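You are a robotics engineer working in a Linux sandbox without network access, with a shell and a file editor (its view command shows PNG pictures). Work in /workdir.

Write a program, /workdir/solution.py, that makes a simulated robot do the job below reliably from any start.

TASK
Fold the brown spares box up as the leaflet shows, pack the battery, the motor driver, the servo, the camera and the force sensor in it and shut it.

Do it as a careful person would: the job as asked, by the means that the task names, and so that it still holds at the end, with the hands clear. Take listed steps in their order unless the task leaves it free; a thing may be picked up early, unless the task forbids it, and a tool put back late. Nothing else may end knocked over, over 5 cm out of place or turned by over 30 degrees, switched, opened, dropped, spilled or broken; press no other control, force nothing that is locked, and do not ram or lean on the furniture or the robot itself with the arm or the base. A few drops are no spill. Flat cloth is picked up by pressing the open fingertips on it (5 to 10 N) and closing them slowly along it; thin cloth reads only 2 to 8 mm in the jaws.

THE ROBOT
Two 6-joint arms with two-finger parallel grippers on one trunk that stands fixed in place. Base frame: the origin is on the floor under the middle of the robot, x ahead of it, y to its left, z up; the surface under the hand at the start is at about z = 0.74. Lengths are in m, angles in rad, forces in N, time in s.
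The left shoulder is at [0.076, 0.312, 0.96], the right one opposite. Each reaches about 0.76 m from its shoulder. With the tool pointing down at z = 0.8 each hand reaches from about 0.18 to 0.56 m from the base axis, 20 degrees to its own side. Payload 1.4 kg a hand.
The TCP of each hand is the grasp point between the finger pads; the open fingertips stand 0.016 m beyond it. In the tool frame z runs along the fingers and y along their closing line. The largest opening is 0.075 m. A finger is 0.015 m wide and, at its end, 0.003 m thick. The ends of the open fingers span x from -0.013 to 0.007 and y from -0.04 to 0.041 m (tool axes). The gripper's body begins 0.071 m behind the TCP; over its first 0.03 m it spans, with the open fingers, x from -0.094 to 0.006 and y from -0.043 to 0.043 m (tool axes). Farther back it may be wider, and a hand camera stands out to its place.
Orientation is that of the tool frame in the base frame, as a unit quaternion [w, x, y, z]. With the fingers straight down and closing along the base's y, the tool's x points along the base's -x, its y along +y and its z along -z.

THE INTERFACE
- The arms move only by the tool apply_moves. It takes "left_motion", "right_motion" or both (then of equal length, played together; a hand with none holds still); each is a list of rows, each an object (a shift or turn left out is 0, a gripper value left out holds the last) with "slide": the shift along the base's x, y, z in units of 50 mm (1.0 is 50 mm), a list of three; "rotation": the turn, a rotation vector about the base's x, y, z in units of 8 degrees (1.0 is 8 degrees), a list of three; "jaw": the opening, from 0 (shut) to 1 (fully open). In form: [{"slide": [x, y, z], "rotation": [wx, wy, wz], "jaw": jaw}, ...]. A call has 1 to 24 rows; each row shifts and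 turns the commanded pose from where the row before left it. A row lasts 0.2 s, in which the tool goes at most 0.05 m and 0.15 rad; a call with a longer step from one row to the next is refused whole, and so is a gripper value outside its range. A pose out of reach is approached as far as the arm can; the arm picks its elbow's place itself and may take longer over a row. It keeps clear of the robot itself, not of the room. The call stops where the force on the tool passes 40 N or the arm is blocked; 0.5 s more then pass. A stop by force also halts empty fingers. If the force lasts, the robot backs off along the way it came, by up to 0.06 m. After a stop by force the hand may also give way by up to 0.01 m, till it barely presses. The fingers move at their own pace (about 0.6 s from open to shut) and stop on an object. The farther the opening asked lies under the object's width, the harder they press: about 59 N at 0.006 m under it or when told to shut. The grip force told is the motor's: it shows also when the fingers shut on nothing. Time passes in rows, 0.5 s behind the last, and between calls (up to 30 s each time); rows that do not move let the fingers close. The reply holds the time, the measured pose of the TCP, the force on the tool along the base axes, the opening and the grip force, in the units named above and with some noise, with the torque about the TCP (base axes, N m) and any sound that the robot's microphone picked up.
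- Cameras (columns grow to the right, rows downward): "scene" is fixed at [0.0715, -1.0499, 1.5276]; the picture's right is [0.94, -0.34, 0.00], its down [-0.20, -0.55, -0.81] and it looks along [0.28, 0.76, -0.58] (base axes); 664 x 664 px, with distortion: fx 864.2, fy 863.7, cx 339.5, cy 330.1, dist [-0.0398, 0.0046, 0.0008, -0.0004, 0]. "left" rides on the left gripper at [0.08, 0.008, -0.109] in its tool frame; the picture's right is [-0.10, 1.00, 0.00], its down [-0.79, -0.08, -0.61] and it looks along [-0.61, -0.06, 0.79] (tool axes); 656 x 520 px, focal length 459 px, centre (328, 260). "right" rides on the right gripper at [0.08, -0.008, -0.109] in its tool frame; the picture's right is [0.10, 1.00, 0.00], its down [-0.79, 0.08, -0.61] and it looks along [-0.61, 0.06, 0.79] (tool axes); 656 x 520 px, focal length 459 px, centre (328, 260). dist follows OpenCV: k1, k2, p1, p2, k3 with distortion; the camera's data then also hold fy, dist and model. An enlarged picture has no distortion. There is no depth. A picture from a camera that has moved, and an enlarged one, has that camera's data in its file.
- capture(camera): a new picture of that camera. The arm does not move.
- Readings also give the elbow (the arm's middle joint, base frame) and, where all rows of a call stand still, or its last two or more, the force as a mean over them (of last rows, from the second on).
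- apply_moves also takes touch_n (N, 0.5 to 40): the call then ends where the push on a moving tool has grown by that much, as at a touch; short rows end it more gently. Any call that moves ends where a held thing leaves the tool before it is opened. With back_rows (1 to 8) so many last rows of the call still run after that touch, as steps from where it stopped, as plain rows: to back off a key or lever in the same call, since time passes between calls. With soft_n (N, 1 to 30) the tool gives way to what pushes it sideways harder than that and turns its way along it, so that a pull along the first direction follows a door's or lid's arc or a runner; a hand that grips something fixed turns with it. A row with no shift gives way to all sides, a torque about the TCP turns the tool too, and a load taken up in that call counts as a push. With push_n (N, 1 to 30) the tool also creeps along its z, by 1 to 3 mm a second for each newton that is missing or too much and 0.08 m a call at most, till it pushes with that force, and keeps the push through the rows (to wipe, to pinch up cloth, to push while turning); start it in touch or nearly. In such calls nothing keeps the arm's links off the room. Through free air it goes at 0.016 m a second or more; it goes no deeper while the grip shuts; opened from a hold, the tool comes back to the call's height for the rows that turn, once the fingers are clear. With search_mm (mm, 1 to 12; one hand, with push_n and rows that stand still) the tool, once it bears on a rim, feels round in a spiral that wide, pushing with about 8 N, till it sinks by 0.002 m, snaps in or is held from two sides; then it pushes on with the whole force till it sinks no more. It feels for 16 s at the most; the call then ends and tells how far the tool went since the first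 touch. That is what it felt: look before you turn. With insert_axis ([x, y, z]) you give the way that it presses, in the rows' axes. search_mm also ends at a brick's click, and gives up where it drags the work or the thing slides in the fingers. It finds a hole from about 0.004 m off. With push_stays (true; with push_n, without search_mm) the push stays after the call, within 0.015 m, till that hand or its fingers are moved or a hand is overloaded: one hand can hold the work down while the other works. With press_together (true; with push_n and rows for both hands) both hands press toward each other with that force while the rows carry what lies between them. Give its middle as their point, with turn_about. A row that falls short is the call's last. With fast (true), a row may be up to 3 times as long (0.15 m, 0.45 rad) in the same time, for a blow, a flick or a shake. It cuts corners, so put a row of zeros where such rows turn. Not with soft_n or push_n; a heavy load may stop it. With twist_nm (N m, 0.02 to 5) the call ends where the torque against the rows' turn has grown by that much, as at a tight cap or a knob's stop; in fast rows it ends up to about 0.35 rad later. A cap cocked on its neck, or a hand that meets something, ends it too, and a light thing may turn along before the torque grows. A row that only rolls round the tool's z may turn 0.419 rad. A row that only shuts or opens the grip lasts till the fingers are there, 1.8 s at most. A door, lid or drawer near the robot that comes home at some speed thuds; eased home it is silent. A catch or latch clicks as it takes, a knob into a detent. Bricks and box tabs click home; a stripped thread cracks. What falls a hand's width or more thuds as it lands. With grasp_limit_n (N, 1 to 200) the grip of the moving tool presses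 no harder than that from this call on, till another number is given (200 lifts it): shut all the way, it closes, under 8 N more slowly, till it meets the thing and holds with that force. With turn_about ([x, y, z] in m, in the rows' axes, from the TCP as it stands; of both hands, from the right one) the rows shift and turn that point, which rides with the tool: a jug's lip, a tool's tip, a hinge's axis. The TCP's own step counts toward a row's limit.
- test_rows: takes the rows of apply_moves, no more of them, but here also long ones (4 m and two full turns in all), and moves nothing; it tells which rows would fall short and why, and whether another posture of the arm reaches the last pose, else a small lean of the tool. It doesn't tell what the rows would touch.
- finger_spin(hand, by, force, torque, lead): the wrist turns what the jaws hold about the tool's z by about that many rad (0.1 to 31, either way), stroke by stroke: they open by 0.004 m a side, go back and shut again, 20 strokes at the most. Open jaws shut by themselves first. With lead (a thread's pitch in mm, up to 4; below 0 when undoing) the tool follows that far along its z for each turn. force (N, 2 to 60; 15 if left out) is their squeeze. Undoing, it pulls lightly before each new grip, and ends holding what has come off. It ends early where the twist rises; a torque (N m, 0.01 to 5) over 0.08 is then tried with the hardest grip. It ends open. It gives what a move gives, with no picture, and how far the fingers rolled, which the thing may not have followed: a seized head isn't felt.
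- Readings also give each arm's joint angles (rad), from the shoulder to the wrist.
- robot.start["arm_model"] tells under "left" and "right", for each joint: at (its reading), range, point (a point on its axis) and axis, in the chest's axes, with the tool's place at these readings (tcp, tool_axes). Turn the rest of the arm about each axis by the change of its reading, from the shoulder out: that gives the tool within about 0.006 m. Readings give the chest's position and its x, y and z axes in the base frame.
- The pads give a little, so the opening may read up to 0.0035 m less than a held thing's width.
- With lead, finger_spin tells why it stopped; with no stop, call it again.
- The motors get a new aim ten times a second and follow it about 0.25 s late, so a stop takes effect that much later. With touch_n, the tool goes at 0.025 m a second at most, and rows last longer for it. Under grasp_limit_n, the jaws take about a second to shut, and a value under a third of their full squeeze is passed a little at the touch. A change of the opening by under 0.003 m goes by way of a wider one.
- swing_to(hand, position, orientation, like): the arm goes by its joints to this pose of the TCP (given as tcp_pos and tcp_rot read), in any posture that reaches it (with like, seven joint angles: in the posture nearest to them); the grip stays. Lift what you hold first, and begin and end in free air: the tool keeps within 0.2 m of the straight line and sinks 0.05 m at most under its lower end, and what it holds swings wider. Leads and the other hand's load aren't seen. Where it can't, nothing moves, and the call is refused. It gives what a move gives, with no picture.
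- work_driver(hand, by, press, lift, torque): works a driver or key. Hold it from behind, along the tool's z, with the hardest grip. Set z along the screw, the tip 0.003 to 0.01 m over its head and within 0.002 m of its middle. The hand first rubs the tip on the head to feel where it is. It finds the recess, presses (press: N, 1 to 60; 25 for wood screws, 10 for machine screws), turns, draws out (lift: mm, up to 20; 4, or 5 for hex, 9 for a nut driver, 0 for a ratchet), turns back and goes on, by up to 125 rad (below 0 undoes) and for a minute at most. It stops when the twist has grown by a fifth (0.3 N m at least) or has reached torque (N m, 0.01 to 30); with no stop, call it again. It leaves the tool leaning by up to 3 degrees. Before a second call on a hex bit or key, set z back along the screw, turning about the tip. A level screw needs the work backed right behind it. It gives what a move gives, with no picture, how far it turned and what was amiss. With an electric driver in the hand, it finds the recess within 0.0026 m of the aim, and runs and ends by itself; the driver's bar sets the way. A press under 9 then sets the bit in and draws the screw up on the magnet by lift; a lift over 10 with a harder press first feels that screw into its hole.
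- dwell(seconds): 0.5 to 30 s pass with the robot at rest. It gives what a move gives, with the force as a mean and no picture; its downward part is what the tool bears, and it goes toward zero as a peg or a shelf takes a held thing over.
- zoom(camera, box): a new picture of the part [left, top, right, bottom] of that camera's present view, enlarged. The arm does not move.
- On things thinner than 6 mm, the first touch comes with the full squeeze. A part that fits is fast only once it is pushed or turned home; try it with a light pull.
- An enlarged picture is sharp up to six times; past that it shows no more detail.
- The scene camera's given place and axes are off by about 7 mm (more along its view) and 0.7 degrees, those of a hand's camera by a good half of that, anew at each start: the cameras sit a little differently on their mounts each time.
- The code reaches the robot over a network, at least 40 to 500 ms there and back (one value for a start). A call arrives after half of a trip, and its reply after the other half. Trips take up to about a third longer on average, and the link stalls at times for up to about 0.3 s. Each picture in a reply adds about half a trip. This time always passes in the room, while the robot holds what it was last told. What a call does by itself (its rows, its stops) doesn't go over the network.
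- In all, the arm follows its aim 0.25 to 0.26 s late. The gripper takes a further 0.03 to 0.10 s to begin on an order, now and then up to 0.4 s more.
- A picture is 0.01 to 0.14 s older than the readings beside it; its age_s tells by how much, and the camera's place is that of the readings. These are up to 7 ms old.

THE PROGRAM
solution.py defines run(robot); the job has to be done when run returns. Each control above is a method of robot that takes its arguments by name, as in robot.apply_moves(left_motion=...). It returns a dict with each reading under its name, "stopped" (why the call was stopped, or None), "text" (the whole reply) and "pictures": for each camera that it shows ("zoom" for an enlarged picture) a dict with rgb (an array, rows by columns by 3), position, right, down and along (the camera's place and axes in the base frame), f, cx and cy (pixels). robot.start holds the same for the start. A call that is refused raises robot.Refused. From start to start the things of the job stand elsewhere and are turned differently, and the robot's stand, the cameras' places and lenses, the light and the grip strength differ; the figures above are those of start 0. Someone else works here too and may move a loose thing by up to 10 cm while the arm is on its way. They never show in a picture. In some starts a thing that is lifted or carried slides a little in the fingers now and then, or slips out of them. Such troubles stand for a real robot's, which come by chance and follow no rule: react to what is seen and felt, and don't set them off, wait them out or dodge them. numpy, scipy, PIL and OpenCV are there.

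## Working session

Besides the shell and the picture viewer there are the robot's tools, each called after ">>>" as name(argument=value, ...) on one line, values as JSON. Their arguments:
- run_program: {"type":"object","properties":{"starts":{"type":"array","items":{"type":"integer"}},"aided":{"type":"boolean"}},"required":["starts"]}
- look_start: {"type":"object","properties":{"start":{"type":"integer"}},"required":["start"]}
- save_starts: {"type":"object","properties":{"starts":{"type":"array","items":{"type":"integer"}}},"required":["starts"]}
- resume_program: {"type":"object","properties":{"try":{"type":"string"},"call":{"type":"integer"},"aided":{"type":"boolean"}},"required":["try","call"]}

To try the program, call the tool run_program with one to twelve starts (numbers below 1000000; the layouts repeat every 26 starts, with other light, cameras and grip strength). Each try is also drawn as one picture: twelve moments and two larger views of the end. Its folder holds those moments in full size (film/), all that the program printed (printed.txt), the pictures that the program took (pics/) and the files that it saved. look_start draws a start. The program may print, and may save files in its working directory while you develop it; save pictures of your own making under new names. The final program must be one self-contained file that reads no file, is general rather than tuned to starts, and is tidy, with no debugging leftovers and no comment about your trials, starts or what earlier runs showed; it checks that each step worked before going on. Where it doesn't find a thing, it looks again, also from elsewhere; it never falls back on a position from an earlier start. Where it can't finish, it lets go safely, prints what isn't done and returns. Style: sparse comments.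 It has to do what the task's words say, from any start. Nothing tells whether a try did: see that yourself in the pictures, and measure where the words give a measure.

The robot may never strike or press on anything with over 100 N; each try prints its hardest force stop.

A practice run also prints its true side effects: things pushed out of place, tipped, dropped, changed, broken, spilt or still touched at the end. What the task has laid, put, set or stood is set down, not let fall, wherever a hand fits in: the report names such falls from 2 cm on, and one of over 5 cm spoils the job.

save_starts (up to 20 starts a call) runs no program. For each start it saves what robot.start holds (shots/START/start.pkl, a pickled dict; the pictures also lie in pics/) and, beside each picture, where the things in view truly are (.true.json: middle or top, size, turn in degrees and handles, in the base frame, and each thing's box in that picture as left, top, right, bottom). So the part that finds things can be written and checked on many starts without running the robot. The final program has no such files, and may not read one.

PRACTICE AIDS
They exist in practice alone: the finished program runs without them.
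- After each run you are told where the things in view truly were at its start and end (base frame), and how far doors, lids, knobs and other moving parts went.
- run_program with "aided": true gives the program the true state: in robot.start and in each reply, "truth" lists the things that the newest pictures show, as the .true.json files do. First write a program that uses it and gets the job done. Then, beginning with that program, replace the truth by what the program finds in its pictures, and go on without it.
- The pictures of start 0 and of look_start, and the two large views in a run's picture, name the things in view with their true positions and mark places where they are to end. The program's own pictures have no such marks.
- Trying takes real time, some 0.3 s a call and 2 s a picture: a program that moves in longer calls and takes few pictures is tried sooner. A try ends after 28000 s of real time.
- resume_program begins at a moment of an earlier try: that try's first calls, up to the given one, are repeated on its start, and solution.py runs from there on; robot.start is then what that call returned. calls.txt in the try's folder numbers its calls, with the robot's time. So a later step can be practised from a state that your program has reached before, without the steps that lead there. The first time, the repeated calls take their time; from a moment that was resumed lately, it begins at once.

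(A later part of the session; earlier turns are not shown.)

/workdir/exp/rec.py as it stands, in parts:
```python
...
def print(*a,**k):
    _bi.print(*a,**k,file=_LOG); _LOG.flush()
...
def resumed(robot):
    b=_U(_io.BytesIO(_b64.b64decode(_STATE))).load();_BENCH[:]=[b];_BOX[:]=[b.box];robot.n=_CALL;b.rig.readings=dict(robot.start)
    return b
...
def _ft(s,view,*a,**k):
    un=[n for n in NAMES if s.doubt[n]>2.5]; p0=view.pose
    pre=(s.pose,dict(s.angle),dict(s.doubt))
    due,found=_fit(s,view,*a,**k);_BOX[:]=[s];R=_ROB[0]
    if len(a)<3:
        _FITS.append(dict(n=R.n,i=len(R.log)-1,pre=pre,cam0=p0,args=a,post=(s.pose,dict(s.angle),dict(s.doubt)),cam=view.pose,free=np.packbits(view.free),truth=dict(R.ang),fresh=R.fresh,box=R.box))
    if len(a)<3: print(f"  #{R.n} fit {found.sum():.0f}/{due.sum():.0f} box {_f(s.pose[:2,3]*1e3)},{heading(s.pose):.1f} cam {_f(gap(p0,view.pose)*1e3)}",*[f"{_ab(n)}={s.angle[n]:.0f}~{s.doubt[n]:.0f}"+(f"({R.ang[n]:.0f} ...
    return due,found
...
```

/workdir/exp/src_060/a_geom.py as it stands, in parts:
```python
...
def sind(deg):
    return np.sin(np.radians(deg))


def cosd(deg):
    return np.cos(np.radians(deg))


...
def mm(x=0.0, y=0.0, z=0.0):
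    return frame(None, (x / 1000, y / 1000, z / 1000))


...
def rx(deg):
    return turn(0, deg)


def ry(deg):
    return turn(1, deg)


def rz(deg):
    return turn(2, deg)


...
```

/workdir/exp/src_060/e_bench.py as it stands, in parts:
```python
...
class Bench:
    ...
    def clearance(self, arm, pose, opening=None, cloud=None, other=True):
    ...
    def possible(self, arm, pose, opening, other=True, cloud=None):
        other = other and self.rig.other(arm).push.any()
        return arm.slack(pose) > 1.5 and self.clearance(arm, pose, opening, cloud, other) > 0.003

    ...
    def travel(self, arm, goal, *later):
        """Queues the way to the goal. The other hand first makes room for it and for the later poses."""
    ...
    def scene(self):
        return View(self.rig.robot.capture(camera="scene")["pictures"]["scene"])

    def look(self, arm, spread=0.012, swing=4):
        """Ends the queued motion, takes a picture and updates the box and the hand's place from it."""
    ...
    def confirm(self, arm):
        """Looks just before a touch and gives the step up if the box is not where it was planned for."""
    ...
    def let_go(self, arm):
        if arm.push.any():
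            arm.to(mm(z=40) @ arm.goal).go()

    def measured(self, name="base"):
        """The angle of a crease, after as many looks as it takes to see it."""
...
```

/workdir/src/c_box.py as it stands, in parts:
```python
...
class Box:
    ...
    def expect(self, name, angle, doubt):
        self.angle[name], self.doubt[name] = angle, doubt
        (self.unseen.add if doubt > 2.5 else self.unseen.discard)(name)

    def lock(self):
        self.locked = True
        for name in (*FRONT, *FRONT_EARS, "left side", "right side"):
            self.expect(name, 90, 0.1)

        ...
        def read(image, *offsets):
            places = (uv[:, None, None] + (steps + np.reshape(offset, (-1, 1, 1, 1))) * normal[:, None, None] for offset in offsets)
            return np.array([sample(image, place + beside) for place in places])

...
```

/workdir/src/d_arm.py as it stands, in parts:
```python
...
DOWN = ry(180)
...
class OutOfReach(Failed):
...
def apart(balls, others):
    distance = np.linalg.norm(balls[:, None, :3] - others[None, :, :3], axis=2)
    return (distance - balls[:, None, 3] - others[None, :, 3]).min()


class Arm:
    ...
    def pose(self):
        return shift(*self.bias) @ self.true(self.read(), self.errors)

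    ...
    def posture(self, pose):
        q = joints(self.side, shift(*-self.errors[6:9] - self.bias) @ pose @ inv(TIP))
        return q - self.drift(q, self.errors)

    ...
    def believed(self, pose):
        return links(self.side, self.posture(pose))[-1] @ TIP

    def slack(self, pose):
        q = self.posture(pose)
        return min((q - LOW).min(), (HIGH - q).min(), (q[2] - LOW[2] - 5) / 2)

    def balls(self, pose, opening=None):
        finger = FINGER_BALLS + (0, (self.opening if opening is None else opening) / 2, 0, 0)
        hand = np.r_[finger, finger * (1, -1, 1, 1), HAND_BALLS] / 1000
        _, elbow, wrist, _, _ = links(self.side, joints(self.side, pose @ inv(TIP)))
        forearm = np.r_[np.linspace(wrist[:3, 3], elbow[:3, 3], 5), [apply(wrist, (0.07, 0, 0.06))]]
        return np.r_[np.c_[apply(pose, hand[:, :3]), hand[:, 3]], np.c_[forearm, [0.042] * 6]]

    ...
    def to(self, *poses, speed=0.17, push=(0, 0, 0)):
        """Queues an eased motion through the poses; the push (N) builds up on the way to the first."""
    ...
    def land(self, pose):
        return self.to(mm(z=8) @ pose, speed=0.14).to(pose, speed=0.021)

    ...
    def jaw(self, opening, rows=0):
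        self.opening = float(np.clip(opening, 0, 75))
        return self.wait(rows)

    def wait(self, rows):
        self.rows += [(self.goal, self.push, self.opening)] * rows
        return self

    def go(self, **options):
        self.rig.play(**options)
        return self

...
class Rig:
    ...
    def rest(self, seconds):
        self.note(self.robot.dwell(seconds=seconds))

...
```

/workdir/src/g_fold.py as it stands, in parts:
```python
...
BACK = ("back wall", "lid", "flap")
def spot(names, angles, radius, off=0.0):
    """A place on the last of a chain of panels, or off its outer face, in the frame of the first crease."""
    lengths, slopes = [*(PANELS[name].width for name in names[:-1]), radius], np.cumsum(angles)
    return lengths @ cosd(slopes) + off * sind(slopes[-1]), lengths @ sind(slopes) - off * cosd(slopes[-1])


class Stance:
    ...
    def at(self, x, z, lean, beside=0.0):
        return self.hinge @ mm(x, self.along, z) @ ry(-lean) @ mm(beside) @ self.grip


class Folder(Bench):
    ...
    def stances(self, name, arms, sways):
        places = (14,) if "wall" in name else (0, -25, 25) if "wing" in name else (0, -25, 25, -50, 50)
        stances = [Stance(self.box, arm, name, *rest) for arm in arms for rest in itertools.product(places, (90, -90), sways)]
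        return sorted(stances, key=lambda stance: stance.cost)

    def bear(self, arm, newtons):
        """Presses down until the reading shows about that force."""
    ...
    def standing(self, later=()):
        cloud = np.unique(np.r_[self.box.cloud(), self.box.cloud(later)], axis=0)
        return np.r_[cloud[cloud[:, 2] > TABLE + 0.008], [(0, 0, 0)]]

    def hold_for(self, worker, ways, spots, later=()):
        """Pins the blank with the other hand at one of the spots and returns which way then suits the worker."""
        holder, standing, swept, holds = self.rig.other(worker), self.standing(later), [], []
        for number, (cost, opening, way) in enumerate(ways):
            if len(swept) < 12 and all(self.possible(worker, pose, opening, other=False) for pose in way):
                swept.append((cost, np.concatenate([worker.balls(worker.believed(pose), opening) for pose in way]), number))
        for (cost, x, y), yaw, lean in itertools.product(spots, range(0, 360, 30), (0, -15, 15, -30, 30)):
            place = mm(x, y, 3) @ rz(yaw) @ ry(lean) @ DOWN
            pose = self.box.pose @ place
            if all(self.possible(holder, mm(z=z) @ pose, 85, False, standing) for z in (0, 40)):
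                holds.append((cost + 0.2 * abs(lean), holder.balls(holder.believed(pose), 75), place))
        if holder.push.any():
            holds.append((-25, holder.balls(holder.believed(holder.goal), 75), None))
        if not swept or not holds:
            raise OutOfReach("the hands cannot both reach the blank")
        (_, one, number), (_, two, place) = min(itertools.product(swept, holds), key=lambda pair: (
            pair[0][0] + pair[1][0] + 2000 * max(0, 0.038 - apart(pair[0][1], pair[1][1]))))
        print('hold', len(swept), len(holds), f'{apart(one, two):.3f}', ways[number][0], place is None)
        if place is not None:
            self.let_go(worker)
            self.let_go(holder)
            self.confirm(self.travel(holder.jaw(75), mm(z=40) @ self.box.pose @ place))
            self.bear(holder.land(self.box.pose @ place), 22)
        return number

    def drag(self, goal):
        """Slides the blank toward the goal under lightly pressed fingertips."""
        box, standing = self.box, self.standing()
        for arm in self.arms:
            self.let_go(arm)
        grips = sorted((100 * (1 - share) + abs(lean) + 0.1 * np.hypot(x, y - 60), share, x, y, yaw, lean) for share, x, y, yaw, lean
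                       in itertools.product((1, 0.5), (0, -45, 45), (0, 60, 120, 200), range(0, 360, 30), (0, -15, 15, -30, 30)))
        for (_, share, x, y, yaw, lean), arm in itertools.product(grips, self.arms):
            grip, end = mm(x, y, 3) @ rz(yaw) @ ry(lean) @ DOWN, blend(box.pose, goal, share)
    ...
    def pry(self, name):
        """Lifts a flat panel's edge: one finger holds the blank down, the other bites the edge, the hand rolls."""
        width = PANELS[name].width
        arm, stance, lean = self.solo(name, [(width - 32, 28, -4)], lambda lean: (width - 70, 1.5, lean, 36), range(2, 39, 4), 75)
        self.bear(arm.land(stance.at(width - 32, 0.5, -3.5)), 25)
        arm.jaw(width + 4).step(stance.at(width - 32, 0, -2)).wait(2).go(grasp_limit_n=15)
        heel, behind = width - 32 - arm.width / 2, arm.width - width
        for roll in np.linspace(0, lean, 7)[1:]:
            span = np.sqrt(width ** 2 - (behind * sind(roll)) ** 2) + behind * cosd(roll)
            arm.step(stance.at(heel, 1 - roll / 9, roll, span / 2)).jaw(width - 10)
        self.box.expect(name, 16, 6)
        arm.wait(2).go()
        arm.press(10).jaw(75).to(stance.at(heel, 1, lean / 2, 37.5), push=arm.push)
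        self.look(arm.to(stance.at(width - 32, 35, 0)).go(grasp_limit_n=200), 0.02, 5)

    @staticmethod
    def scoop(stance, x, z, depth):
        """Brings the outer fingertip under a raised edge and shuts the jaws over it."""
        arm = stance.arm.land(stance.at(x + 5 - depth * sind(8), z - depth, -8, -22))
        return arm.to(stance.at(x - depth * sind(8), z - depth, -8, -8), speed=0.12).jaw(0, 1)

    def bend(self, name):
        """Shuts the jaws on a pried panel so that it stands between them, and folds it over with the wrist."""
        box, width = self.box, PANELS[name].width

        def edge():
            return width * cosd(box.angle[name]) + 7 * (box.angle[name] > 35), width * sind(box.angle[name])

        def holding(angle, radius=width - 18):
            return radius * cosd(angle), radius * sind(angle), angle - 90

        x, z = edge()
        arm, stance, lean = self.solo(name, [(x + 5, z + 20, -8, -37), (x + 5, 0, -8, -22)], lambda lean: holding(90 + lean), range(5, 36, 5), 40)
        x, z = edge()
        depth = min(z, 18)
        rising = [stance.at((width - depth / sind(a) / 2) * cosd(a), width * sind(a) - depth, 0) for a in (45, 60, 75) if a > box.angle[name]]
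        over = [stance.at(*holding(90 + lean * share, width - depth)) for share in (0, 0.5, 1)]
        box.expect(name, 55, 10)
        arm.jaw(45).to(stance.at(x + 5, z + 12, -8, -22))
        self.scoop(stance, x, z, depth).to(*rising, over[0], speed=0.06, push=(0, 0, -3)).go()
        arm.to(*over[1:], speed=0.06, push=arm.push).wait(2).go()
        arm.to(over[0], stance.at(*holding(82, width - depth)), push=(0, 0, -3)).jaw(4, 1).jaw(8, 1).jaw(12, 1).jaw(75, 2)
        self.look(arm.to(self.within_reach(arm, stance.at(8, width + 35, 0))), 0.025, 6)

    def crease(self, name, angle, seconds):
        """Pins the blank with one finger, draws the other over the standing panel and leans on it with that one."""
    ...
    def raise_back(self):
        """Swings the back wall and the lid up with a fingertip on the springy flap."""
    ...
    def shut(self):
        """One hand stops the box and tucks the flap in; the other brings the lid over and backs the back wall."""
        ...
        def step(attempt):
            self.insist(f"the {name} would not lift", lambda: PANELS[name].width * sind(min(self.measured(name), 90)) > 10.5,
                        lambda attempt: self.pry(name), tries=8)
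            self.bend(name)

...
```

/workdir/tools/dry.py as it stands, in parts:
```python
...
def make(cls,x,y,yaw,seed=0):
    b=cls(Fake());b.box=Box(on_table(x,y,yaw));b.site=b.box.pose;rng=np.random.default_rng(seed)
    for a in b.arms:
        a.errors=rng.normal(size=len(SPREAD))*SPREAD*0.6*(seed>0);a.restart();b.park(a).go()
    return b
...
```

```bash
cd /workdir && cat > /tmp/t.py <<'E'
import sys;sys.path.insert(0,'tools')
from dry import *
np.set_printoptions(precision=0,suppress=True,linewidth=200)
b=make(Folder,0.378,0.02,0);b.box.lock()
for st in b.stances("back wall",[b.left],(0,-10,10))[:6]:
    print(st.cost,st.along)
    for ang in ((0,0,80),(25,10,80),(65,9,82),(90,18,90)):
        p=st.at(*spot(BACK,ang,21,3),ang[0]/4-42)
        print('  ',ang,b.left.posture(p),round(b.left.slack(p)),round(b.clearance(b.left,p,0)*1e3))
E
./py /tmp/t.py
```

```text
0.84 -14
   (0, 0, 80) [  27.   40.  114.   48.   37. -146.] -28 132
   (25, 10, 80) [  16.   16.  116.   60.   34. -160.] -42 151
   (65, 9, 82) [-13.   4. 107.  63.  25. 166.] -48 206
   (90, 18, 90) [-35.  15.  95.  58.  16. 143.] -25 203
0.84 14
   (0, 0, 80) [23. 47. 98. 53. 38. 29.] 33 93
   (25, 10, 80) [ 14.  26. 100.  63.  35.  17.] 25 142
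   (65, 9, 82) [-11.  17.  91.  66.  25. -12.] 22 212
   (90, 18, 90) [-30.  26.  79.  64.  17. -32.] 23 208
3.34 -14
   (0, 0, 80) [  28.   35.  126.   31.   41. -151.] -33 115
   (25, 10, 80) [  17.    7.  128.   45.   37. -166.] -48 131
   (65, 9, 82) [-16.  -5. 119.  48.  21. 159.] -41 186
   (90, 18, 90) [-39.   8. 106.  45.   8. 138.] -20 182
3.34 -14
   (0, 0, 80) [  25.   46.  102.   63.   32. -142.] -24 151
   (25, 10, 80) [  15.   24.  103.   74.   31. -156.] -38 172
   (65, 9, 82) [-11.  13.  94.  77.  27. 172.] -54 226
   (90, 18, 90) [-32.  23.  82.  72.  22. 149.] -31 223
3.34 14
   (0, 0, 80) [ 25.  40. 111.  38.  42.  25.] 39 70
   (25, 10, 80) [ 15.  17. 112.  49.  37.  12.] 39 117
   (65, 9, 82) [-12.   7. 103.  53.  23. -17.] 35 192
   (90, 18, 90) [-33.  17.  91.  51.  11. -36.] 29 186
3.34 14
   (0, 0, 80) [20. 55. 85. 67. 34. 33.] 21 118
   (25, 10, 80) [12. 36. 88. 76. 32. 21.] 12 167
   (65, 9, 82) [-11.  27.  79.  79.  27.  -7.] 9 212
   (90, 18, 90) [-29.  37.  65.  77.  22. -27.] 11 208
```

>>> resume_program(try="060_start7", call=227, aided=true)

```text
start 7: the program ran to its end; ended at 741 s after 150 calls; force stops 3, the hardest at 46 N; side effects: none; picture: runs/061_start7/film.png
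truly, at the start (base frame, m): brown spares box middle [0.429, -0.003, 0.741], turned 4.0 degrees; battery middle [0.605, 0.455, 0.749], turned 95.0 degrees; brown spares box inside top [0.428, -0.001, 0.743], turned 4.0 degrees; motor driver middle [0.534, 0.351, 0.749], turned -92.0 degrees; servo middle [0.293, -0.195, 0.75], turned -96.0 degrees; camera middle [0.519, -0.249, 0.75], turned -110.0 degrees; force sensor middle [0.336, 0.433, 0.749], turned -4.0 degrees; brown spares box left lid wing middle [0.309, 0.209, 0.741], turned to 0.0 degrees (shut 90.0, open 0.0); brown spares box lid middle [0.415, 0.213, 0.741], turned to 0.0 degrees (shut 90.0, open 0.0); brown spares box left back ear middle [0.306, 0.099, 0.741], turned to 0.0 degrees (shut 90.0, open 0.0); brown spares box lid flap middle [0.408, 0.313, 0.741], turned to 0.0 degrees (shut 90.0, open 0.0); brown spares box back wall middle [0.421, 0.107, 0.741], turned to -0.0 degrees (shut 90.0, open 0.0); brown spares box right lid wing middle [0.52, 0.223, 0.741], turned to 0.0 degrees (shut 90.0, open 0.0); brown spares box left side middle [0.313, -0.011, 0.741], turned to 0.0 degrees (shut 90.0, open 0.0); brown spares box right back ear middle [0.537, 0.114, 0.741], turned to 0.0 degrees (shut 90.0, open 0.0); top tool chest drawer middle [0.611, -0.7, 0.872], slid to 0.0 (shut 0.0, open 0.375)
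truly, at the end (base frame, m): brown spares box middle [0.387, 0.018, 0.742], turned -6.0 degrees; battery middle [0.605, 0.455, 0.749], turned 95.0 degrees; brown spares box inside top [0.387, 0.019, 0.743], turned -6.0 degrees; motor driver middle [0.537, 0.351, 0.749], turned -88.0 degrees; camera middle [0.519, -0.249, 0.75], turned -110.0 degrees; force sensor middle [0.336, 0.433, 0.749], turned -4.0 degrees; brown spares box wall top middle [0.377, -0.065, 0.79], turned to 78.5 degrees (shut 90.0, open 0.0); brown spares box lid flap middle [0.421, 0.322, 0.759], turned to 64.5 degrees (shut 90.0, open 0.0); brown spares box left lid wing middle [0.327, 0.245, 0.76], turned to 95.1 degrees (shut 90.0, open 0.0); brown spares box front wall middle [0.377, -0.069, 0.766], turned to 89.5 degrees (shut 90.0, open 0.0); brown spares box inner wall middle [0.378, -0.062, 0.767], turned to 100.5 degrees (shut 90.0, open 0.0); brown spares box lid middle [0.411, 0.233, 0.741], turned to 0.0 degrees (shut 90.0, open 0.0); brown spares box right side middle [0.478, 0.007, 0.766], turned to 90.3 degrees (shut 90.0, open 0.0); brown spares box right lid wing middle [0.495, 0.226, 0.76], turned to 97.7 degrees (shut 90.0, open 0.0); brown spares box left side middle [0.296, 0.028, 0.766], turned to 90.0 degrees (shut 90.0, open 0.0); brown spares box back wall middle [0.399, 0.128, 0.742], turned to -0.0 degrees (shut 90.0, open 0.0)
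truly, parts that move: brown spares box left lid wing turns from 90 (shut) to 0 (open) degrees: 0 at the start, 0 to 166.3 on the way, 95.1 at the end; brown spares box lid turns from 90 (shut) to 0 (open) degrees: 0 at the start, -1.5 to 0.2 on the way, 0 at the end; brown spares box left back ear turns from 90 (shut) to 0 (open) degrees: 0 at the start, 0 to 172 on the way, 89.3 at the end; brown spares box lid flap turns from 90 (shut) to 0 (open) degrees: 0 at the start, 0 to 124.4 on the way, 64.5 at the end; brown spares box back wall turns from 90 (shut) to 0 (open) degrees: -0 at the start, -0.2 to 0.2 on the way, -0 at the end; brown spares box right lid wing turns from 90 (shut) to 0 (open) degrees: 0 at the start, 0 to 172 on the way, 97.7 at the end; brown spares box left side turns from 90 (shut) to 0 (open) degrees: 0 at the start, 0 to 90.3 on the way, 90 at the end; brown spares box right back ear turns from 90 (shut) to 0 (open) degrees: 0 at the start, 0 to 172 on the way, 89.4 at the end
```

```bash
cd /workdir && ./lg 061
```

```text
#228 t449 l -77,344,200 d 1,-1,1 F 1,0,-1 w75.2 | box 376,21,-1 lbe=75 wt=78 iw=101 fw=90 ls=90 lfe=90 rbe=76 rfe=90 rs=90
#229 t451 r -117,1,131 d -1,1,2 F -0,-1,-3 w74.9 | box 376,21,-1
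  #230 fit 294/318 box 380,28,1.3 cam 0,0,-1,-12,9,-0 wt=90~0(78) iw=90~0(101)
hold 12 114 0.047 0.0 False
#233 t459 r -35,-160,43 d 1,2,0 F -4,-1,1 w74.9 | box 376,21,-1
  #234 fit 66/68 box 375,31,0.7 cam -0,0,-1,-1,-0,0 wt=90~0(78) iw=90~0(101)
#236 t462 r -35,-160,3 d -1,2,1 F -1,-6,25 w74.5 | box 376,21,-1 fw=90
#237 t466 l 83,116,30 d -0,-0,2 F 0,0,1 w0.4 | box 376,22,-1
#238 t469 l 81,57,30 d -2,1,0 F 3,-2,1 w40.1 | box 377,24,-2 fw=90 rbe=134
#239 t472 l 92,55,31 d 0,-0,2 F 4,-4,2 w8.0 | box 374,24,-2 rbe=172
#240 t474 l 79,82,80 d -2,-0,-3 F 2,-2,-1 w44.9 | box 376,24,-2 rbe=90
#241 t477 l 51,149,104 d 0,-0,-1 F 4,-3,0 w75.0 | box 376,24,-2
  #242 fit 249/298 box 382,32,-0.3 cam -0,-0,-0,9,-2,-0 wt=90~0(78) iw=90~0(101) rbe=89~1(90)
  #242 fit 250/298 box 382,32,-0.3 cam -0,-0,-0,9,-2,-0 wt=90~0(78) iw=90~0(101) rbe=89~1(90)
  #242 fit 251/298 box 382,32,-0.3 cam -0,-0,-0,9,-2,-0 wt=90~0(78) iw=90~0(101) rbe=89~1(90)
hold 12 112 0.037 3.5999999999999996 True
#243 t482 l -84,116,31 d -1,0,1 F 0,1,2 w0.0 | box 376,24,-2
#244 t484 l -82,57,31 d 1,-1,-1 F -3,4,2 w39.3 | box 375,25,-2 lbe=137
#245 t487 l -93,55,30 d -0,0,-0 F 2,-2,0 w7.5 | box 375,24,-3 lbe=172
#246 t489 l -79,83,81 d 0,-0,-2 F 0,-0,-2 w44.5 | box 371,24,-3 lbe=90
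#247 t492 l -74,149,104 d -0,-2,-0 F 1,-0,-1 w74.6 | box 371,24,-3
  #248 fit 184/237 box 376,33,-1.3 cam 0,-0,-1,5,1,-0 wt=90~0(78) iw=90~0(100) lbe=90~1(90)
  #248 fit 184/237 box 376,33,-1.3 cam 0,-0,-1,5,1,-0 wt=90~0(78) iw=90~0(100) lbe=90~1(90)
  #248 fit 184/237 box 376,33,-1.3 cam 0,-0,-1,5,1,-0 wt=90~0(78) iw=90~0(100) lbe=90~1(90)
#249 t495 r -30,-163,43 d -0,1,-1 F 0,1,-2 w75.2 | box 371,24,-3
solo left wing left 0 0.0 38
#250 t497 l -95,230,29 d -1,-0,-1 F 3,-1,-1 w74.6 | box 371,24,-3
  #251 fit 100/112 box 377,31,-1.3 cam -0,-0,-1,0,-2,-0 wt=90~0(78) iw=90~0(100)
#253 t499 l -95,230,2 d -4,-0,-1 F 4,-2,15 w74.4 | box 371,24,-3
#254 t500 l -95,230,2 d -6,-0,-2 F 3,-1,20 w74.3 | box 371,24,-3
#255 t501 l -95,230,2 d -7,-0,-3 F 5,-2,27 w74.3 | box 371,24,-3
#256 t502 l -95,230,1 d -5,0,-3 F -4,-3,25 w63.2 | box 371,24,-3
#257 t505 l -85,230,15 d 8,1,-6 F 6,-3,22 w28.9 | box 370,24,-3
#258 t508 l -95,230,36 d -1,-2,1 F 2,-1,-1 w75.1 | box 370,24,-3
#258 t508 | box 370,24,-3
  #259 fit 109/120 box 374,30,-1.4 cam -0,-0,-0,3,3,-0 wt=90~0(78) iw=90~0(100) lw=3~2(0)
#260 t511 l -97,255,77 d 0,-3,1 F -1,0,0 w75.1 | box 370,24,-3
  #261 fit 139/150 box 377,33,-1.0 cam -0,-0,-1,6,-4,-0 wt=90~0(78) iw=90~0(100) lw=-0~2(0)
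solo left wing left 0 0.0 38
#262 t513 l -95,230,29 d -0,0,1 F -1,1,0 w75.1 | box 370,24,-3
  #263 fit 108/122 box 375,30,-1.3 cam 0,0,-1,-1,-1,0 wt=90~0(78) iw=90~0(100)
#265 t516 l -95,230,2 d -4,-1,-1 F 3,-1,19 w74.9 | box 370,24,-3
#266 t517 l -95,230,2 d -5,-0,-1 F 4,-2,22 w74.6 | box 370,24,-3
#267 t518 l -95,230,1 d -3,-0,-1 F -5,-2,24 w65.0 | box 369,24,-3
#268 t520 l -85,230,15 d 7,-0,-3 F 2,-0,19 w35.8 | box 368,24,-3 lw=6
#269 t523 l -95,230,36 d -0,-0,-1 F 2,-1,-1 w74.9 | box 367,24,-3
#269 t523 | box 367,24,-3
  #270 fit 114/126 box 372,31,-1.2 cam -0,-0,-1,-1,1,-0 wt=90~0(78) iw=90~0(100) lw=9~2(6)
solo left wing left 0 0.0 38
#271 t525 l -95,230,29 d -0,-1,-0 F 1,-1,0 w74.9 | box 367,24,-3
  #272 fit 111/123 box 372,30,-1.3 cam 0,0,-1,-2,1,0 wt=90~0(78) iw=90~0(100)
#274 t528 l -95,230,2 d -3,-1,-1 F 2,-3,15 w74.8 | box 367,24,-3
#275 t529 l -95,230,2 d -6,-0,-2 F 3,-2,26 w74.3 | box 367,24,-3
#276 t530 l -95,230,1 d -3,0,-2 F -4,-3,26 w65.3 | box 366,24,-3
#277 t533 l -85,230,15 d -3,-0,-0 F -0,-1,20 w43.8 | box 368,22,-4 lw=58
#278 t536 l -95,230,36 d -1,-1,1 F 1,0,-1 w74.9 | box 372,19,-6 lw=32
#278 t536 | box 372,19,-6
  #279 fit 100/114 box 378,27,-3.5 cam 0,-0,-1,3,0,0 wt=90~0(78) iw=90~0(100) lw=35~1(32)
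  #279 fit 100/114 box 378,27,-3.6 cam 0,-0,-1,3,0,0 wt=90~0(78) iw=90~0(100) lw=35~1(32)
  #279 fit 100/114 box 378,27,-3.6 cam 0,-0,-1,3,0,0 wt=90~0(78) iw=90~0(100) lw=35~1(32)
solo left wing left 0 0.0 35
#280 t539 l -88,230,49 d -2,-0,-0 F -1,0,1 w74.9 | box 372,19,-6
  #281 fit 136/150 box 378,27,-3.5 cam 0,-0,0,5,1,0 wt=90~0(78) iw=90~0(100)
   !! 283 ['stopped in row 13 (left hand): the force on the tool passed its limit at 46 N (the readings are from after the stop); the commanded pose is now the measured one']
#283 t543 l -88,232,16 d 0,0,0 F -0,-1,14 w1.9 | box 378,22,-6 lw=76
#284 t545 l -88,232,80 d -14,-1,-5 F -0,-0,-3 w14.0 r -26,-157,80 d 1,1,-2 F 0,-1,-2 w75.2 | box 380,22,-6 lw=37
#285 t548 l -27,114,131 d 1,0,0 F -2,0,-0 w74.4 | box 380,22,-6
  #286 fit 266/322 box 385,29,-4.6 cam -0,-0,-0,4,-3,-0 wt=90~0(78) iw=90~0(100) lw=49~8
  #286 fit 266/322 box 385,29,-4.6 cam -0,-0,-0,4,-3,-0 wt=90~0(78) iw=90~0(100) lw=49~8
  #286 fit 266/322 box 385,29,-4.6 cam -0,-0,-0,4,-3,-0 wt=90~0(78) iw=90~0(100) lw=49~8
#287 t553 l -112,333,200 d -0,0,-1 F 3,1,1 w74.4 | box 380,22,-6
#288 t557 r -110,108,77 d -1,1,3 F -2,-7,-0 w75.2 | box 380,22,-6
  #289 fit 219/239 box 386,32,-4.6 cam -0,0,-3,-15,-8,0 wt=90~0(78) iw=90~0(100) lw=36~1(37)
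solo left wing left 0 0.0 35
#290 t562 r -53,-407,200 d 2,0,-1 F 4,0,0 w75.2 | box 380,22,-6
#291 t566 l -95,230,50 d -3,0,0 F 2,-0,-1 w74.4 | box 380,22,-6
  #292 fit 127/156 box 386,29,-4.1 cam 0,-0,0,5,-0,0 wt=90~0(78)
  #292 fit 127/156 box 385,29,-4.1 cam 0,-0,0,5,0,0 wt=90~0(78)
  #292 fit 128/156 box 385,29,-4.1 cam 0,-0,0,5,-0,0 wt=90~0(78)
   !! 294 ['stopped in row 13 (left hand): the force on the tool passed its limit at 46 N (the readings are from after the stop); the commanded pose is now the measured one']
#294 t570 l -92,234,20 d 0,0,0 F 2,-1,4 w2.1 | box 380,24,-7 lw=76
#295 t572 l -92,234,80 d -12,1,-3 F 1,1,-2 w14.4 | box 382,23,-9 lw=39
#296 t575 l -29,113,131 d -0,-0,0 F -1,1,-1 w75.0 | box 382,23,-9
  #297 fit 279/327 box 386,30,-6.6 cam -0,-0,0,6,-0,-0 wt=90~0(78) iw=90~0(100) lw=55~8(39)
  #297 fit 279/327 box 386,30,-6.6 cam -0,-0,0,6,-0,-0 wt=90~0(78) iw=90~0(100) lw=55~8(39)
  #297 fit 279/327 box 386,30,-6.6 cam -0,-0,0,6,-0,-0 wt=90~0(78) iw=90~0(100) lw=55~8(39)
#298 t580 l -125,328,200 d 0,-1,1 F 4,0,1 w75.0 | box 382,23,-9
#299 t585 r -107,108,77 d -0,-1,0 F -1,-6,0 w75.2 | box 382,23,-9
  #300 fit 219/230 box 388,33,-7.0 cam 0,0,-3,-15,-6,0 wt=90~0(78) iw=90~0(100) lw=38~1(39)
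solo left wing left 0 0.0 35
#301 t590 r -39,-411,200 d 1,0,-0 F 2,-0,0 w75.2 | box 382,23,-9
#302 t594 l -94,230,51 d -1,-2,1 F 1,0,2 w75.0 | box 382,23,-9
  #303 fit 135/158 box 387,31,-6.6 cam -0,-0,0,5,-0,-0
  #303 fit 133/157 box 387,31,-6.6 cam -0,-0,0,5,0,-0
  #303 fit 133/157 box 387,31,-6.6 cam -0,-0,0,5,0,-0
#305 t599 l -87,230,23 d 3,3,1 F -2,-0,2 w2.2 | box 386,25,-9/tilt1 lw=89 lid=-2
#306 t601 l -75,230,19 d 3,3,1 F -2,0,4 w2.2 | box 390,27,-8 flap=1 lw=124 lid=-0
#307 t606 l -95,230,76 d -0,-0,0 F -2,0,-1 w74.8 | box 387,25,-9 lw=64
  #308 fit 129/162 box 393,33,-6.7 cam -0,-0,-1,5,-2,0 lw=66~1(64)
  #308 fit 129/162 box 393,34,-6.7 cam -0,-0,-1,5,-2,0 lw=66~1(64)
  #308 fit 129/162 box 393,34,-6.7 cam -0,-0,-1,5,-2,0 lw=66~1(64)
solo left wing left 0 0.0 32.39809144139574
#309 t609 l -74,230,61 d 0,1,1 F -3,-0,-0 w74.8 | box 387,25,-9
  #310 fit 110/139 box 393,34,-6.4 cam -0,-0,-1,1,-5,-0
  #310 fit 111/140 box 394,34,-6.4 cam 0,-0,-1,2,-5,0
  #310 fit 111/140 box 394,34,-6.4 cam 0,-0,-1,2,-5,0
#312 t613 l -70,230,7 d -2,-2,-2 F -1,-1,12 w74.7 | box 387,25,-9
#313 t614 l -70,230,7 d -2,-2,-2 F -3,-2,19 w74.4 | box 387,25,-9
#314 t618 l -46,230,4 d -12,-2,-2 F 2,-1,20 w25.8 | box 386,25,-9 lw=166
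held box 386,25,-9 -54.095901397458 32.39809144139574
#316 t626 l -87,230,76 d -1,-2,0 F 0,-0,-2 w74.9 | box 388,25,-9 lw=95
  #317 fit 167/202 box 393,31,-7.5 cam 0,0,0,-0,-1,-0 lw=95~1(95)
  #317 fit 167/202 box 393,31,-7.5 cam 0,0,0,-0,-1,-0 lw=95~1(95)
  #317 fit 167/202 box 393,31,-7.5 cam 0,0,0,-0,-1,-0 lw=95~1(95)
solo right wing left 0 0.0 38
#319 t634 l 95,230,29 d -0,-1,3 F -4,-0,0 w74.9 | box 388,25,-9
  #320 fit 92/93 box 391,28,-7.4 cam -0,-0,-1,-0,-0,-0
#322 t636 l 95,230,2 d -3,-0,-4 F -2,1,17 w74.6 | box 388,25,-9
#323 t638 l 95,230,2 d -4,-0,-7 F -3,3,26 w74.2 | box 388,25,-9
#324 t639 l 95,230,1 d -5,-1,-7 F 5,2,23 w66.2 | box 388,25,-9
#325 t641 l 84,230,16 d -14,-3,-11 F -9,6,31 w37.5 | box 389,24,-9 rw=7
#326 t644 l 95,230,36 d -0,-2,1 F -5,-0,1 w75.0 | box 390,22,-9
#326 t644 | box 390,22,-9
  #327 fit 92/93 box 391,25,-7.1 cam -0,0,-1,-0,0,-0 rw=8~1(7)
solo right wing left 0 0.0 38
#328 t646 l 95,230,29 d 1,-0,1 F -3,-0,1 w75.0 | box 390,22,-9
  #329 fit 96/96 box 391,25,-7.1 cam 0,-0,-1,0,-1,0
#331 t649 l 95,230,2 d -4,-0,-4 F -5,1,18 w74.4 | box 390,22,-9
#332 t650 l 95,230,2 d -5,-0,-6 F -2,2,23 w74.4 | box 390,22,-9
#333 t651 l 95,230,1 d -5,-1,-7 F 5,2,23 w67.5 | box 390,22,-9
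   !! 334 ['stopped in row 7 (left hand): the force on the tool passed its limit at 46 N (the readings are from after the stop); the commanded pose is now the measured one']
#334 t653 l 88,226,17 d 0,0,0 F -5,1,11 w55.7 | box 392,22,-9 rw=30
#335 t655 l 88,226,80 d -13,0,-13 F -0,-1,-2 w67.7 | box 390,21,-8
#336 t660 r 34,-112,131 d -1,-1,0 F -3,-3,-0 w75.2 | box 390,21,-8
  #337 fit 210/245 box 397,31,-6.0 cam -0,0,-2,2,-12,0 wt=90~0(78) iw=90~0(100) rw=16~6(30)
  #337 fit 210/245 box 397,31,-6.0 cam -0,0,-2,2,-12,0 wt=90~0(78) iw=90~0(100) rw=16~6(30)
  #337 fit 210/245 box 397,31,-6.0 cam -0,0,-2,2,-12,0 wt=90~0(78) iw=90~0(100) rw=16~6(30)
#339 t668 l 111,256,82 d 0,0,1 F -1,0,-1 w74.3 | box 390,21,-8
  #340 fit 194/217 box 396,28,-6.4 cam 0,-0,-1,5,-3,0 wt=90~0(78) iw=90~0(100) rw=27~1(30)
solo right wing left 0 0.0 35
#342 t676 l 91,230,45 d 1,-1,3 F -5,-0,-0 w74.3 | box 390,21,-8
  #343 fit 107/108 box 393,26,-6.4 cam 0,0,-1,-0,-1,-0 wt=90~0(78) iw=90~0(100)
#345 t681 l 87,230,23 d 1,-2,1 F 4,3,6 w2.0 | box 389,20,-9 rw=90
#346 t683 l 75,230,19 d 1,-4,1 F 0,2,4 w2.0 | box 392,17,-8 rw=125
#347 t688 l 95,230,76 d 0,0,-1 F 0,-0,-2 w74.9 | box 387,17,-7 rw=65
  #348 fit 101/104 box 392,21,-5.2 cam 0,-0,-1,-2,0,0 wt=90~0(78) iw=90~0(100) rw=65~1(65)
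solo right wing left 0 0.0 33.06700774608399
#349 t690 l 75,230,61 d -1,0,-2 F 5,0,-1 w74.9 | box 387,17,-7
  #350 fit 101/102 box 391,21,-5.2 cam 0,0,-1,-2,3,0 wt=90~0(78) iw=90~0(100)
#352 t694 l 71,230,7 d -5,1,-3 F -1,0,11 w74.8 | box 386,17,-7
#353 t695 l 71,230,7 d -6,-0,-5 F 1,2,21 w74.4 | box 386,17,-7
#354 t699 l 46,230,4 d -3,-0,-4 F -2,2,22 w24.4 | box 387,17,-7 rw=172
held box 387,17,-7 -53.257235030128 33.06700774608399
#356 t707 l 87,230,76 d 0,-1,0 F -4,1,0 w75.2 | box 387,17,-7 rw=98
  #357 fit 131/134 box 389,20,-5.3 cam 0,0,0,-2,1,0 wt=90~0(78) iw=90~0(100) rw=97~1(98)
solo flap left 0 0.0 38
#358 t711 l -0,305,30 d -0,0,-0 F 2,-0,0 w75.2 | box 387,17,-7
  #359 fit 104/120 box 391,24,-4.9 cam -0,-0,-1,-1,-2,-0 wt=90~0(78) iw=90~0(100)
  #359 fit 104/120 box 391,24,-4.9 cam -0,-0,-1,-1,-2,-0 wt=90~0(78) iw=90~0(100)
  #359 fit 104/120 box 391,24,-4.9 cam -0,-0,-1,-1,-2,-0 wt=90~0(78) iw=90~0(100)
#361 t714 l -0,305,2 d -1,0,-3 F 4,-1,16 w74.5 | box 387,17,-7
#362 t715 l -0,305,2 d -1,0,-5 F 3,-2,22 w74.5 | box 387,17,-7
#363 t716 l -0,305,2 d -1,-1,-4 F 2,0,22 w64.9 | box 387,20,-7
#364 t718 l -0,295,16 d -1,-2,-3 F 2,-3,23 w42.1 | box 387,20,-7 flap=29
#365 t722 l -0,305,37 d -0,2,-0 F 3,0,-3 w75.2 | box 387,20,-7
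#365 t722 | box 387,20,-7
  #366 fit 108/118 box 392,26,-4.8 cam -0,0,-1,-2,0,-0 wt=90~0(78) iw=90~0(100) flap=26~1(29)
solo flap left 0 0.0 35
#367 t724 l 0,302,44 d 1,3,0 F -2,0,1 w75.2 | box 387,20,-7
  #368 fit 126/135 box 391,26,-4.7 cam 0,0,-0,-4,-0,0 wt=90~0(78) iw=90~0(100)
#370 t729 l 0,298,24 d -1,-0,1 F 2,1,6 w2.1 | box 383,21,-7 rbe=90 flap=88
#371 t732 l -0,285,20 d -1,-0,2 F -4,-0,4 w2.2 | box 386,20,-7 flap=124
#372 t736 l -0,306,77 d 0,1,-1 F -0,0,-2 w75.0 | box 387,18,-6 flap=64
  #373 fit 99/132 box 392,20,-4.5 cam -0,0,-0,-9,-0,-0 wt=90~0(78) iw=90~0(100) flap=61~1(64)
  #373 fit 97/131 box 392,20,-4.5 cam -0,0,-0,-8,-1,-0 wt=90~0(78) iw=90~0(100) flap=61~1(64)
  #373 fit 98/132 box 392,20,-4.5 cam -0,0,-0,-8,-1,-0 wt=90~0(78) iw=90~0(100) flap=61~1(64)
#374 t740 l -67,304,93 d -1,1,-0 F 3,-1,-1 w75.0 | box 387,18,-6
  #375 fit 273/296 box 391,24,-4.5 cam 0,-0,0,-3,1,0 wt=90~0(78) iw=90~0(100) flap=61~1(64)
#376 t741 l -67,301,94 d -1,1,-0 F 2,0,-0 w75.0 | box 387,18,-6
```

```bash
cd /workdir && sed -i 's/if n in un or n in R.fresh and abs/if n in un or n in R.fresh and not (s.locked and n in FRONT) and abs/' exp/rec.py && cat > /tmp/t.py <<'E'
import sys;sys.path.insert(0,'tools')
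from dry import *
np.set_printoptions(precision=0,suppress=True,linewidth=200)
b=make(Folder,0.378,0.02,0);b.box.lock()
for n in ('left wing','right wing','left back ear','right back ear'): b.box.angle[n]=95
now=b.standing();st=b.standing(dict(zip(BACK,(90,18,90))))
for y in (20,0,-18,-36):
  for yaw in range(0,360,30):
    for lean in (0,-15,15,-30,30):
      for roll in (0,15,-15):
        p=b.box.pose@mm(0,y,3)@rz(yaw)@ry(lean)@rx(roll)@DOWN
        c=[b.clearance(b.right,mm(z=z)@p,85,cl,False)*1e3 for cl in (now,st) for z in (0,40)]
        if b.right.slack(p)>1.5 and min(c)>-3: print(y,yaw,lean,roll,np.array(c))
E
./py /tmp/t.py
```

```text
-36 90 -30 0 [ 1. 23.  1.  9.]
-36 90 -30 15 [ 2. 22.  2.  9.]
-36 90 -30 -15 [ 2. 22.  2.  9.]
```

```bash
cd /workdir && python3 - <<'E'
s=open('src/g_fold.py').read()
a=s.index("        for (cost, x, y), yaw, lean in itertools.product(spots"); b=s.index("    def drag(")
s=s[:a]+'''        styles = [*((0.2 * abs(lean), 75, ry(lean)) for lean in (0, -15, 15, -30, 30)), (25, 0, rx(20)), (25, 0, rx(-20))]
        for (cost, x, y), yaw, (extra, opening, lean) in itertools.product(spots, range(0, 360, 30), styles):
            place = mm(x, y, 3) @ rz(yaw) @ lean @ DOWN
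            pose = self.box.pose @ place
            if all(self.possible(holder, mm(z=z) @ pose, opening + 10, False, standing) for z in (0, 40)):
                holds.append((cost + extra, holder.balls(holder.believed(pose), opening), place, opening))
        if holder.push.any() and self.possible(holder, holder.goal, holder.opening, False, standing):
            holds.append((-25, holder.balls(holder.believed(holder.goal)), None, None))
        if not swept or not holds:
            raise OutOfReach("the hands cannot both reach the blank")
        (_, one, number), (_, two, place, opening) = min(itertools.product(swept, holds), key=lambda pair: (
            pair[0][0] + pair[1][0] + 2000 * max(0, 0.038 - apart(pair[0][1], pair[1][1]))))
        print('hold', len(swept), len(holds), f'{apart(one, two):.3f}', ways[number][0], opening)
        if place is not None:
            self.let_go(worker)
            self.let_go(holder)
            self.confirm(self.travel(holder.jaw(opening), mm(z=40) @ self.box.pose @ place))
            self.bear(holder.land(self.box.pose @ place), 22)
        return number

'''+s[b:]
a=s.index("    @staticmethod\n    def scoop"); b=s.index("    def bend(")
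s=s[:a]+s[b:]
a=s.index("        rising = [stance.at("); b=s.index("        arm.to(over[0], stance.at(*holding(82")
s=s[:a]+'''        over = [stance.at(*holding(90 + lean * share, width - depth)) for share in (0, 0.5, 1)]
        arm.jaw(45).to(stance.at(x + 5, z + 12, -8, -22)).land(stance.at(x + 5 - depth * sind(8), z - depth, -8, -22))
        arm.jaw(36).to(stance.at(x - depth * sind(8), z - depth, -8, -16), speed=0.12, push=(0, 0, -2))
        for slope, opening in ((35, 30), (48, 22), (60, 15), (72, 9), (84, 4)):
            if slope > box.angle[name]:
                arm.jaw(opening).step(stance.at(width * cosd(slope), width * sind(slope) - depth, 0, 1.5 - opening / 2)).wait(1)
        box.expect(name, 55, 10)
        arm.jaw(0).to(*over, speed=0.06, push=(0, 0, -3)).wait(2).go()
'''+s[b:]
s=s.replace("0.5, -3.5)), 25)","0.5, -3.5)), 23)")
open('src/g_fold.py','w').write(s)
E
./py tools/dry.py 0.378 0.02 0 2>&1 | tail -7
cat > exp/f8.py <<'E'
WATCH=1
def run(robot):
    b=resumed(robot)
    try:
        b.raise_back()
        for n in BACK: print(n,b.measured(n))
        b.left.wait(1).go()
        b.shut()
        b.look(b.right)
        b.rig.rest(5)
    except Failed as e: print('FAILED',e)
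    b.scene()
    b.left.wait(1).go()


E
./mk f8 061_start7 376
```

```text
solo right wing left 0 0.0 35
solo right wing left 0 0.0 36.0
held  -47.22901547686347 36.0
solo flap left 0 0.0 38
solo flap left 0 0.0 35
hold 4 5 0.063 0.84 0
sim 467.8999999999999 cpu 14.010408639907837
```

>>> resume_program(try="061_start7", call=376, aided=true)

```text
start 7: the program ran to its end; ended at 790 s after 28 calls; force stops 4, the hardest at 46 N; side effects: none; picture: runs/062_start7/film.png
truly, at the start (base frame, m): brown spares box middle [0.429, -0.003, 0.741], turned 4.0 degrees; battery middle [0.605, 0.455, 0.749], turned 95.0 degrees; brown spares box inside top [0.428, -0.001, 0.743], turned 4.0 degrees; motor driver middle [0.534, 0.351, 0.749], turned -92.0 degrees; servo middle [0.293, -0.195, 0.75], turned -96.0 degrees; camera middle [0.519, -0.249, 0.75], turned -110.0 degrees; force sensor middle [0.336, 0.433, 0.749], turned -4.0 degrees; brown spares box left lid wing middle [0.309, 0.209, 0.741], turned to 0.0 degrees (shut 90.0, open 0.0); brown spares box lid middle [0.415, 0.213, 0.741], turned to 0.0 degrees (shut 90.0, open 0.0); brown spares box left back ear middle [0.306, 0.099, 0.741], turned to 0.0 degrees (shut 90.0, open 0.0); brown spares box lid flap middle [0.408, 0.313, 0.741], turned to 0.0 degrees (shut 90.0, open 0.0); brown spares box back wall middle [0.421, 0.107, 0.741], turned to -0.0 degrees (shut 90.0, open 0.0); brown spares box right lid wing middle [0.52, 0.223, 0.741], turned to 0.0 degrees (shut 90.0, open 0.0); brown spares box left side middle [0.313, -0.011, 0.741], turned to 0.0 degrees (shut 90.0, open 0.0); brown spares box right back ear middle [0.537, 0.114, 0.741], turned to 0.0 degrees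 (shut 90.0, open 0.0); top tool chest drawer middle [0.611, -0.7, 0.872], slid to 0.0 (shut 0.0, open 0.375)
truly, at the end (base frame, m): brown spares box middle [0.386, 0.017, 0.741], turned -6.0 degrees; battery middle [0.605, 0.455, 0.749], turned 95.0 degrees; brown spares box inside top [0.387, 0.018, 0.743], turned -6.0 degrees; motor driver middle [0.537, 0.351, 0.749], turned -88.0 degrees; servo middle [0.293, -0.2, 0.75], turned -102.0 degrees; camera middle [0.519, -0.249, 0.75], turned -110.0 degrees; force sensor middle [0.336, 0.433, 0.749], turned -4.0 degrees; brown spares box lid flap middle [0.421, 0.321, 0.759], turned to 64.5 degrees (shut 90.0, open 0.0); brown spares box left back ear middle [0.332, 0.107, 0.765], turned to 89.3 degrees (shut 90.0, open 0.0); brown spares box back wall middle [0.399, 0.127, 0.742], turned to 0.1 degrees (shut 90.0, open 0.0); brown spares box left side middle [0.296, 0.027, 0.766], turned to 90.0 degrees (shut 90.0, open 0.0); brown spares box lid middle [0.411, 0.232, 0.742], turned to -0.1 degrees (shut 90.0, open 0.0); brown spares box left lid wing middle [0.326, 0.244, 0.76], turned to 95.1 degrees (shut 90.0, open 0.0); brown spares box right lid wing middle [0.495, 0.225, 0.76], turned to 97.7 degrees (shut 90.0, open 0.0); brown spares box right back ear middle [0.46, 0.092, 0.765], turned to 89.3 degrees (shut 90.0, open 0.0); brown spares box wall top middle [0.377, -0.066, 0.79], turned to 78.5 degrees (shut 90.0, open 0.0)
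truly, parts that move: brown spares box left lid wing turns from 90 (shut) to 0 (open) degrees: 0 at the start, 0 to 95.1 on the way, 95.1 at the end; brown spares box lid turns from 90 (shut) to 0 (open) degrees: 0 at the start, -1.5 to 7 on the way, -0.1 at the end; brown spares box left back ear turns from 90 (shut) to 0 (open) degrees: 0 at the start, 0 to 172 on the way, 89.3 at the end; brown spares box lid flap turns from 90 (shut) to 0 (open) degrees: 0 at the start, 0 to 124.4 on the way, 64.5 at the end; brown spares box back wall turns from 90 (shut) to 0 (open) degrees: -0 at the start, -0.2 to 0.2 on the way, 0.1 at the end; brown spares box right lid wing turns from 90 (shut) to 0 (open) degrees: 0 at the start, 0 to 172 on the way, 97.7 at the end; brown spares box left side turns from 90 (shut) to 0 (open) degrees: 0 at the start, 0 to 90.2 on the way, 90 at the end; brown spares box right back ear turns from 90 (shut) to 0 (open) degrees: 0 at the start, 0 to 172 on the way, 89.3 at the end
```

```bash
cd /workdir && ./lg 062
```

```text
hold 4 5 0.056 0.84 0
#377 t746 r 0,-18,43 d 1,-1,1 F 2,2,-0 w0.1 | box 387,18,-6 wt=78 flap=64 fw=90 iw=100 rs=90 rw=98 ls=90 rbe=89 lbe=89
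  #378 fit 167/194 box 392,24,-5.0 cam 0,-0,0,-1,5,0
  #378 fit 168/195 box 392,25,-5.0 cam 0,-0,0,-1,5,-0
  #378 fit 172/196 box 392,25,-5.0 cam 0,-0,0,-1,5,-0
#380 t750 r 0,-18,3 d -2,-0,-2 F -1,-2,17 w0.1 | box 387,18,-6 lw=95
#381 t751 r 0,-18,3 d -2,-0,-2 F -0,-2,21 w0.1 | box 387,18,-6
#382 t753 l -14,314,76 d 0,0,1 F -4,-3,0 w75.2 | box 387,18,-6
  #383 fit 182/245 box 389,23,-4.8 cam -0,0,-0,-0,-1,-0
  #383 fit 184/245 box 389,23,-4.8 cam -0,0,-0,-0,-0,-0
  #383 fit 186/245 box 389,23,-4.8 cam 0,-0,-0,1,-1,0 flap=61~1(64)
#385 t756 l -14,329,11 d -0,3,2 F -1,1,2 w0.2 | box 387,18,-6
#386 t757 l -14,304,22 d -1,2,-1 F 2,3,-2 w0.2 | box 387,18,-6 flap=69
#387 t759 l -14,289,81 d 0,3,-2 F 2,2,-2 w0.2 | box 387,18,-6 flap=81 lid=7
#388 t760 l -14,258,136 d 1,-1,0 F 3,3,-0 w0.2 | box 387,18,-6 flap=64
#389 t762 l -14,201,186 d 1,0,-2 F 1,-1,-2 w0.2 | box 387,18,-6 lid=-0
#390 t764 l -14,134,213 d -1,-1,-1 F 0,1,-2 w0.2 | box 387,18,-6
#391 t766 l -14,77,217 d 0,1,2 F 4,-2,2 w0.2 | box 387,18,-6
#392 t767 l -14,31,208 d -3,-0,1 F -4,2,-2 w0.2 | box 387,18,-6
#393 t768 l -14,15,201 d -2,-0,2 F -3,2,-1 w0.2 | box 387,18,-6
#395 t773 l -14,284,165 d 0,1,-1 F -5,-2,0 w0.2 | box 387,18,-6
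#396 t775 r 3,-16,43 d 1,-1,-3 F -0,0,-1 w0.1 | box 386,17,-6
#397 t778 r -73,109,87 d -0,-1,0 F 1,1,-0 w75.1 | box 386,17,-6
  #398 fit 352/409 box 390,26,-4.9 cam 0,0,-1,-5,8,0 bw=1~1(0) lid=-1~1(-0) flap=56~4(64)
  #398 fit 352/409 box 390,26,-4.9 cam 0,0,-1,-5,8,-0 bw=1~1(0) lid=-1~1(-0) flap=56~4(64)
  #398 fit 339/392 box 390,26,-4.8 cam 0,-0,-1,-5,8,0 bw=1~1(0) lid=-1~1(-0) flap=56~4(64) rbe=82~1(89)
back wall 0.9480598333131339
lid -0.8269958270920702
#399 t784 l -67,303,94 d -1,-0,2 F -1,-1,-0 w74.9 | box 386,17,-6
  #400 fit 258/285 box 391,23,-4.6 cam -0,-0,1,-4,1,-0 flap=61~1(64)
flap 61.30216834174379
#401 t785 l -66,306,95 d -1,-0,2 F -1,-1,0 w74.9 | box 386,17,-6
   !! 402 ['stopped in row 14 (left hand): the force on the tool passed its limit at 40 N (the readings are from after the stop); the commanded pose is now the measured one']
#402 t789 l -13,327,26 d 0,0,0 F -2,-1,1 w63.2 | box 386,17,-6
FAILED stopped in row 14 (left hand): the force on the tool passed its limit at 40 N (the readings are from after the stop); the commanded pose is now the measured one
#404 t790 l -13,327,26 d 0,-0,0 F 0,-1,1 w63.2 | box 386,17,-6
```

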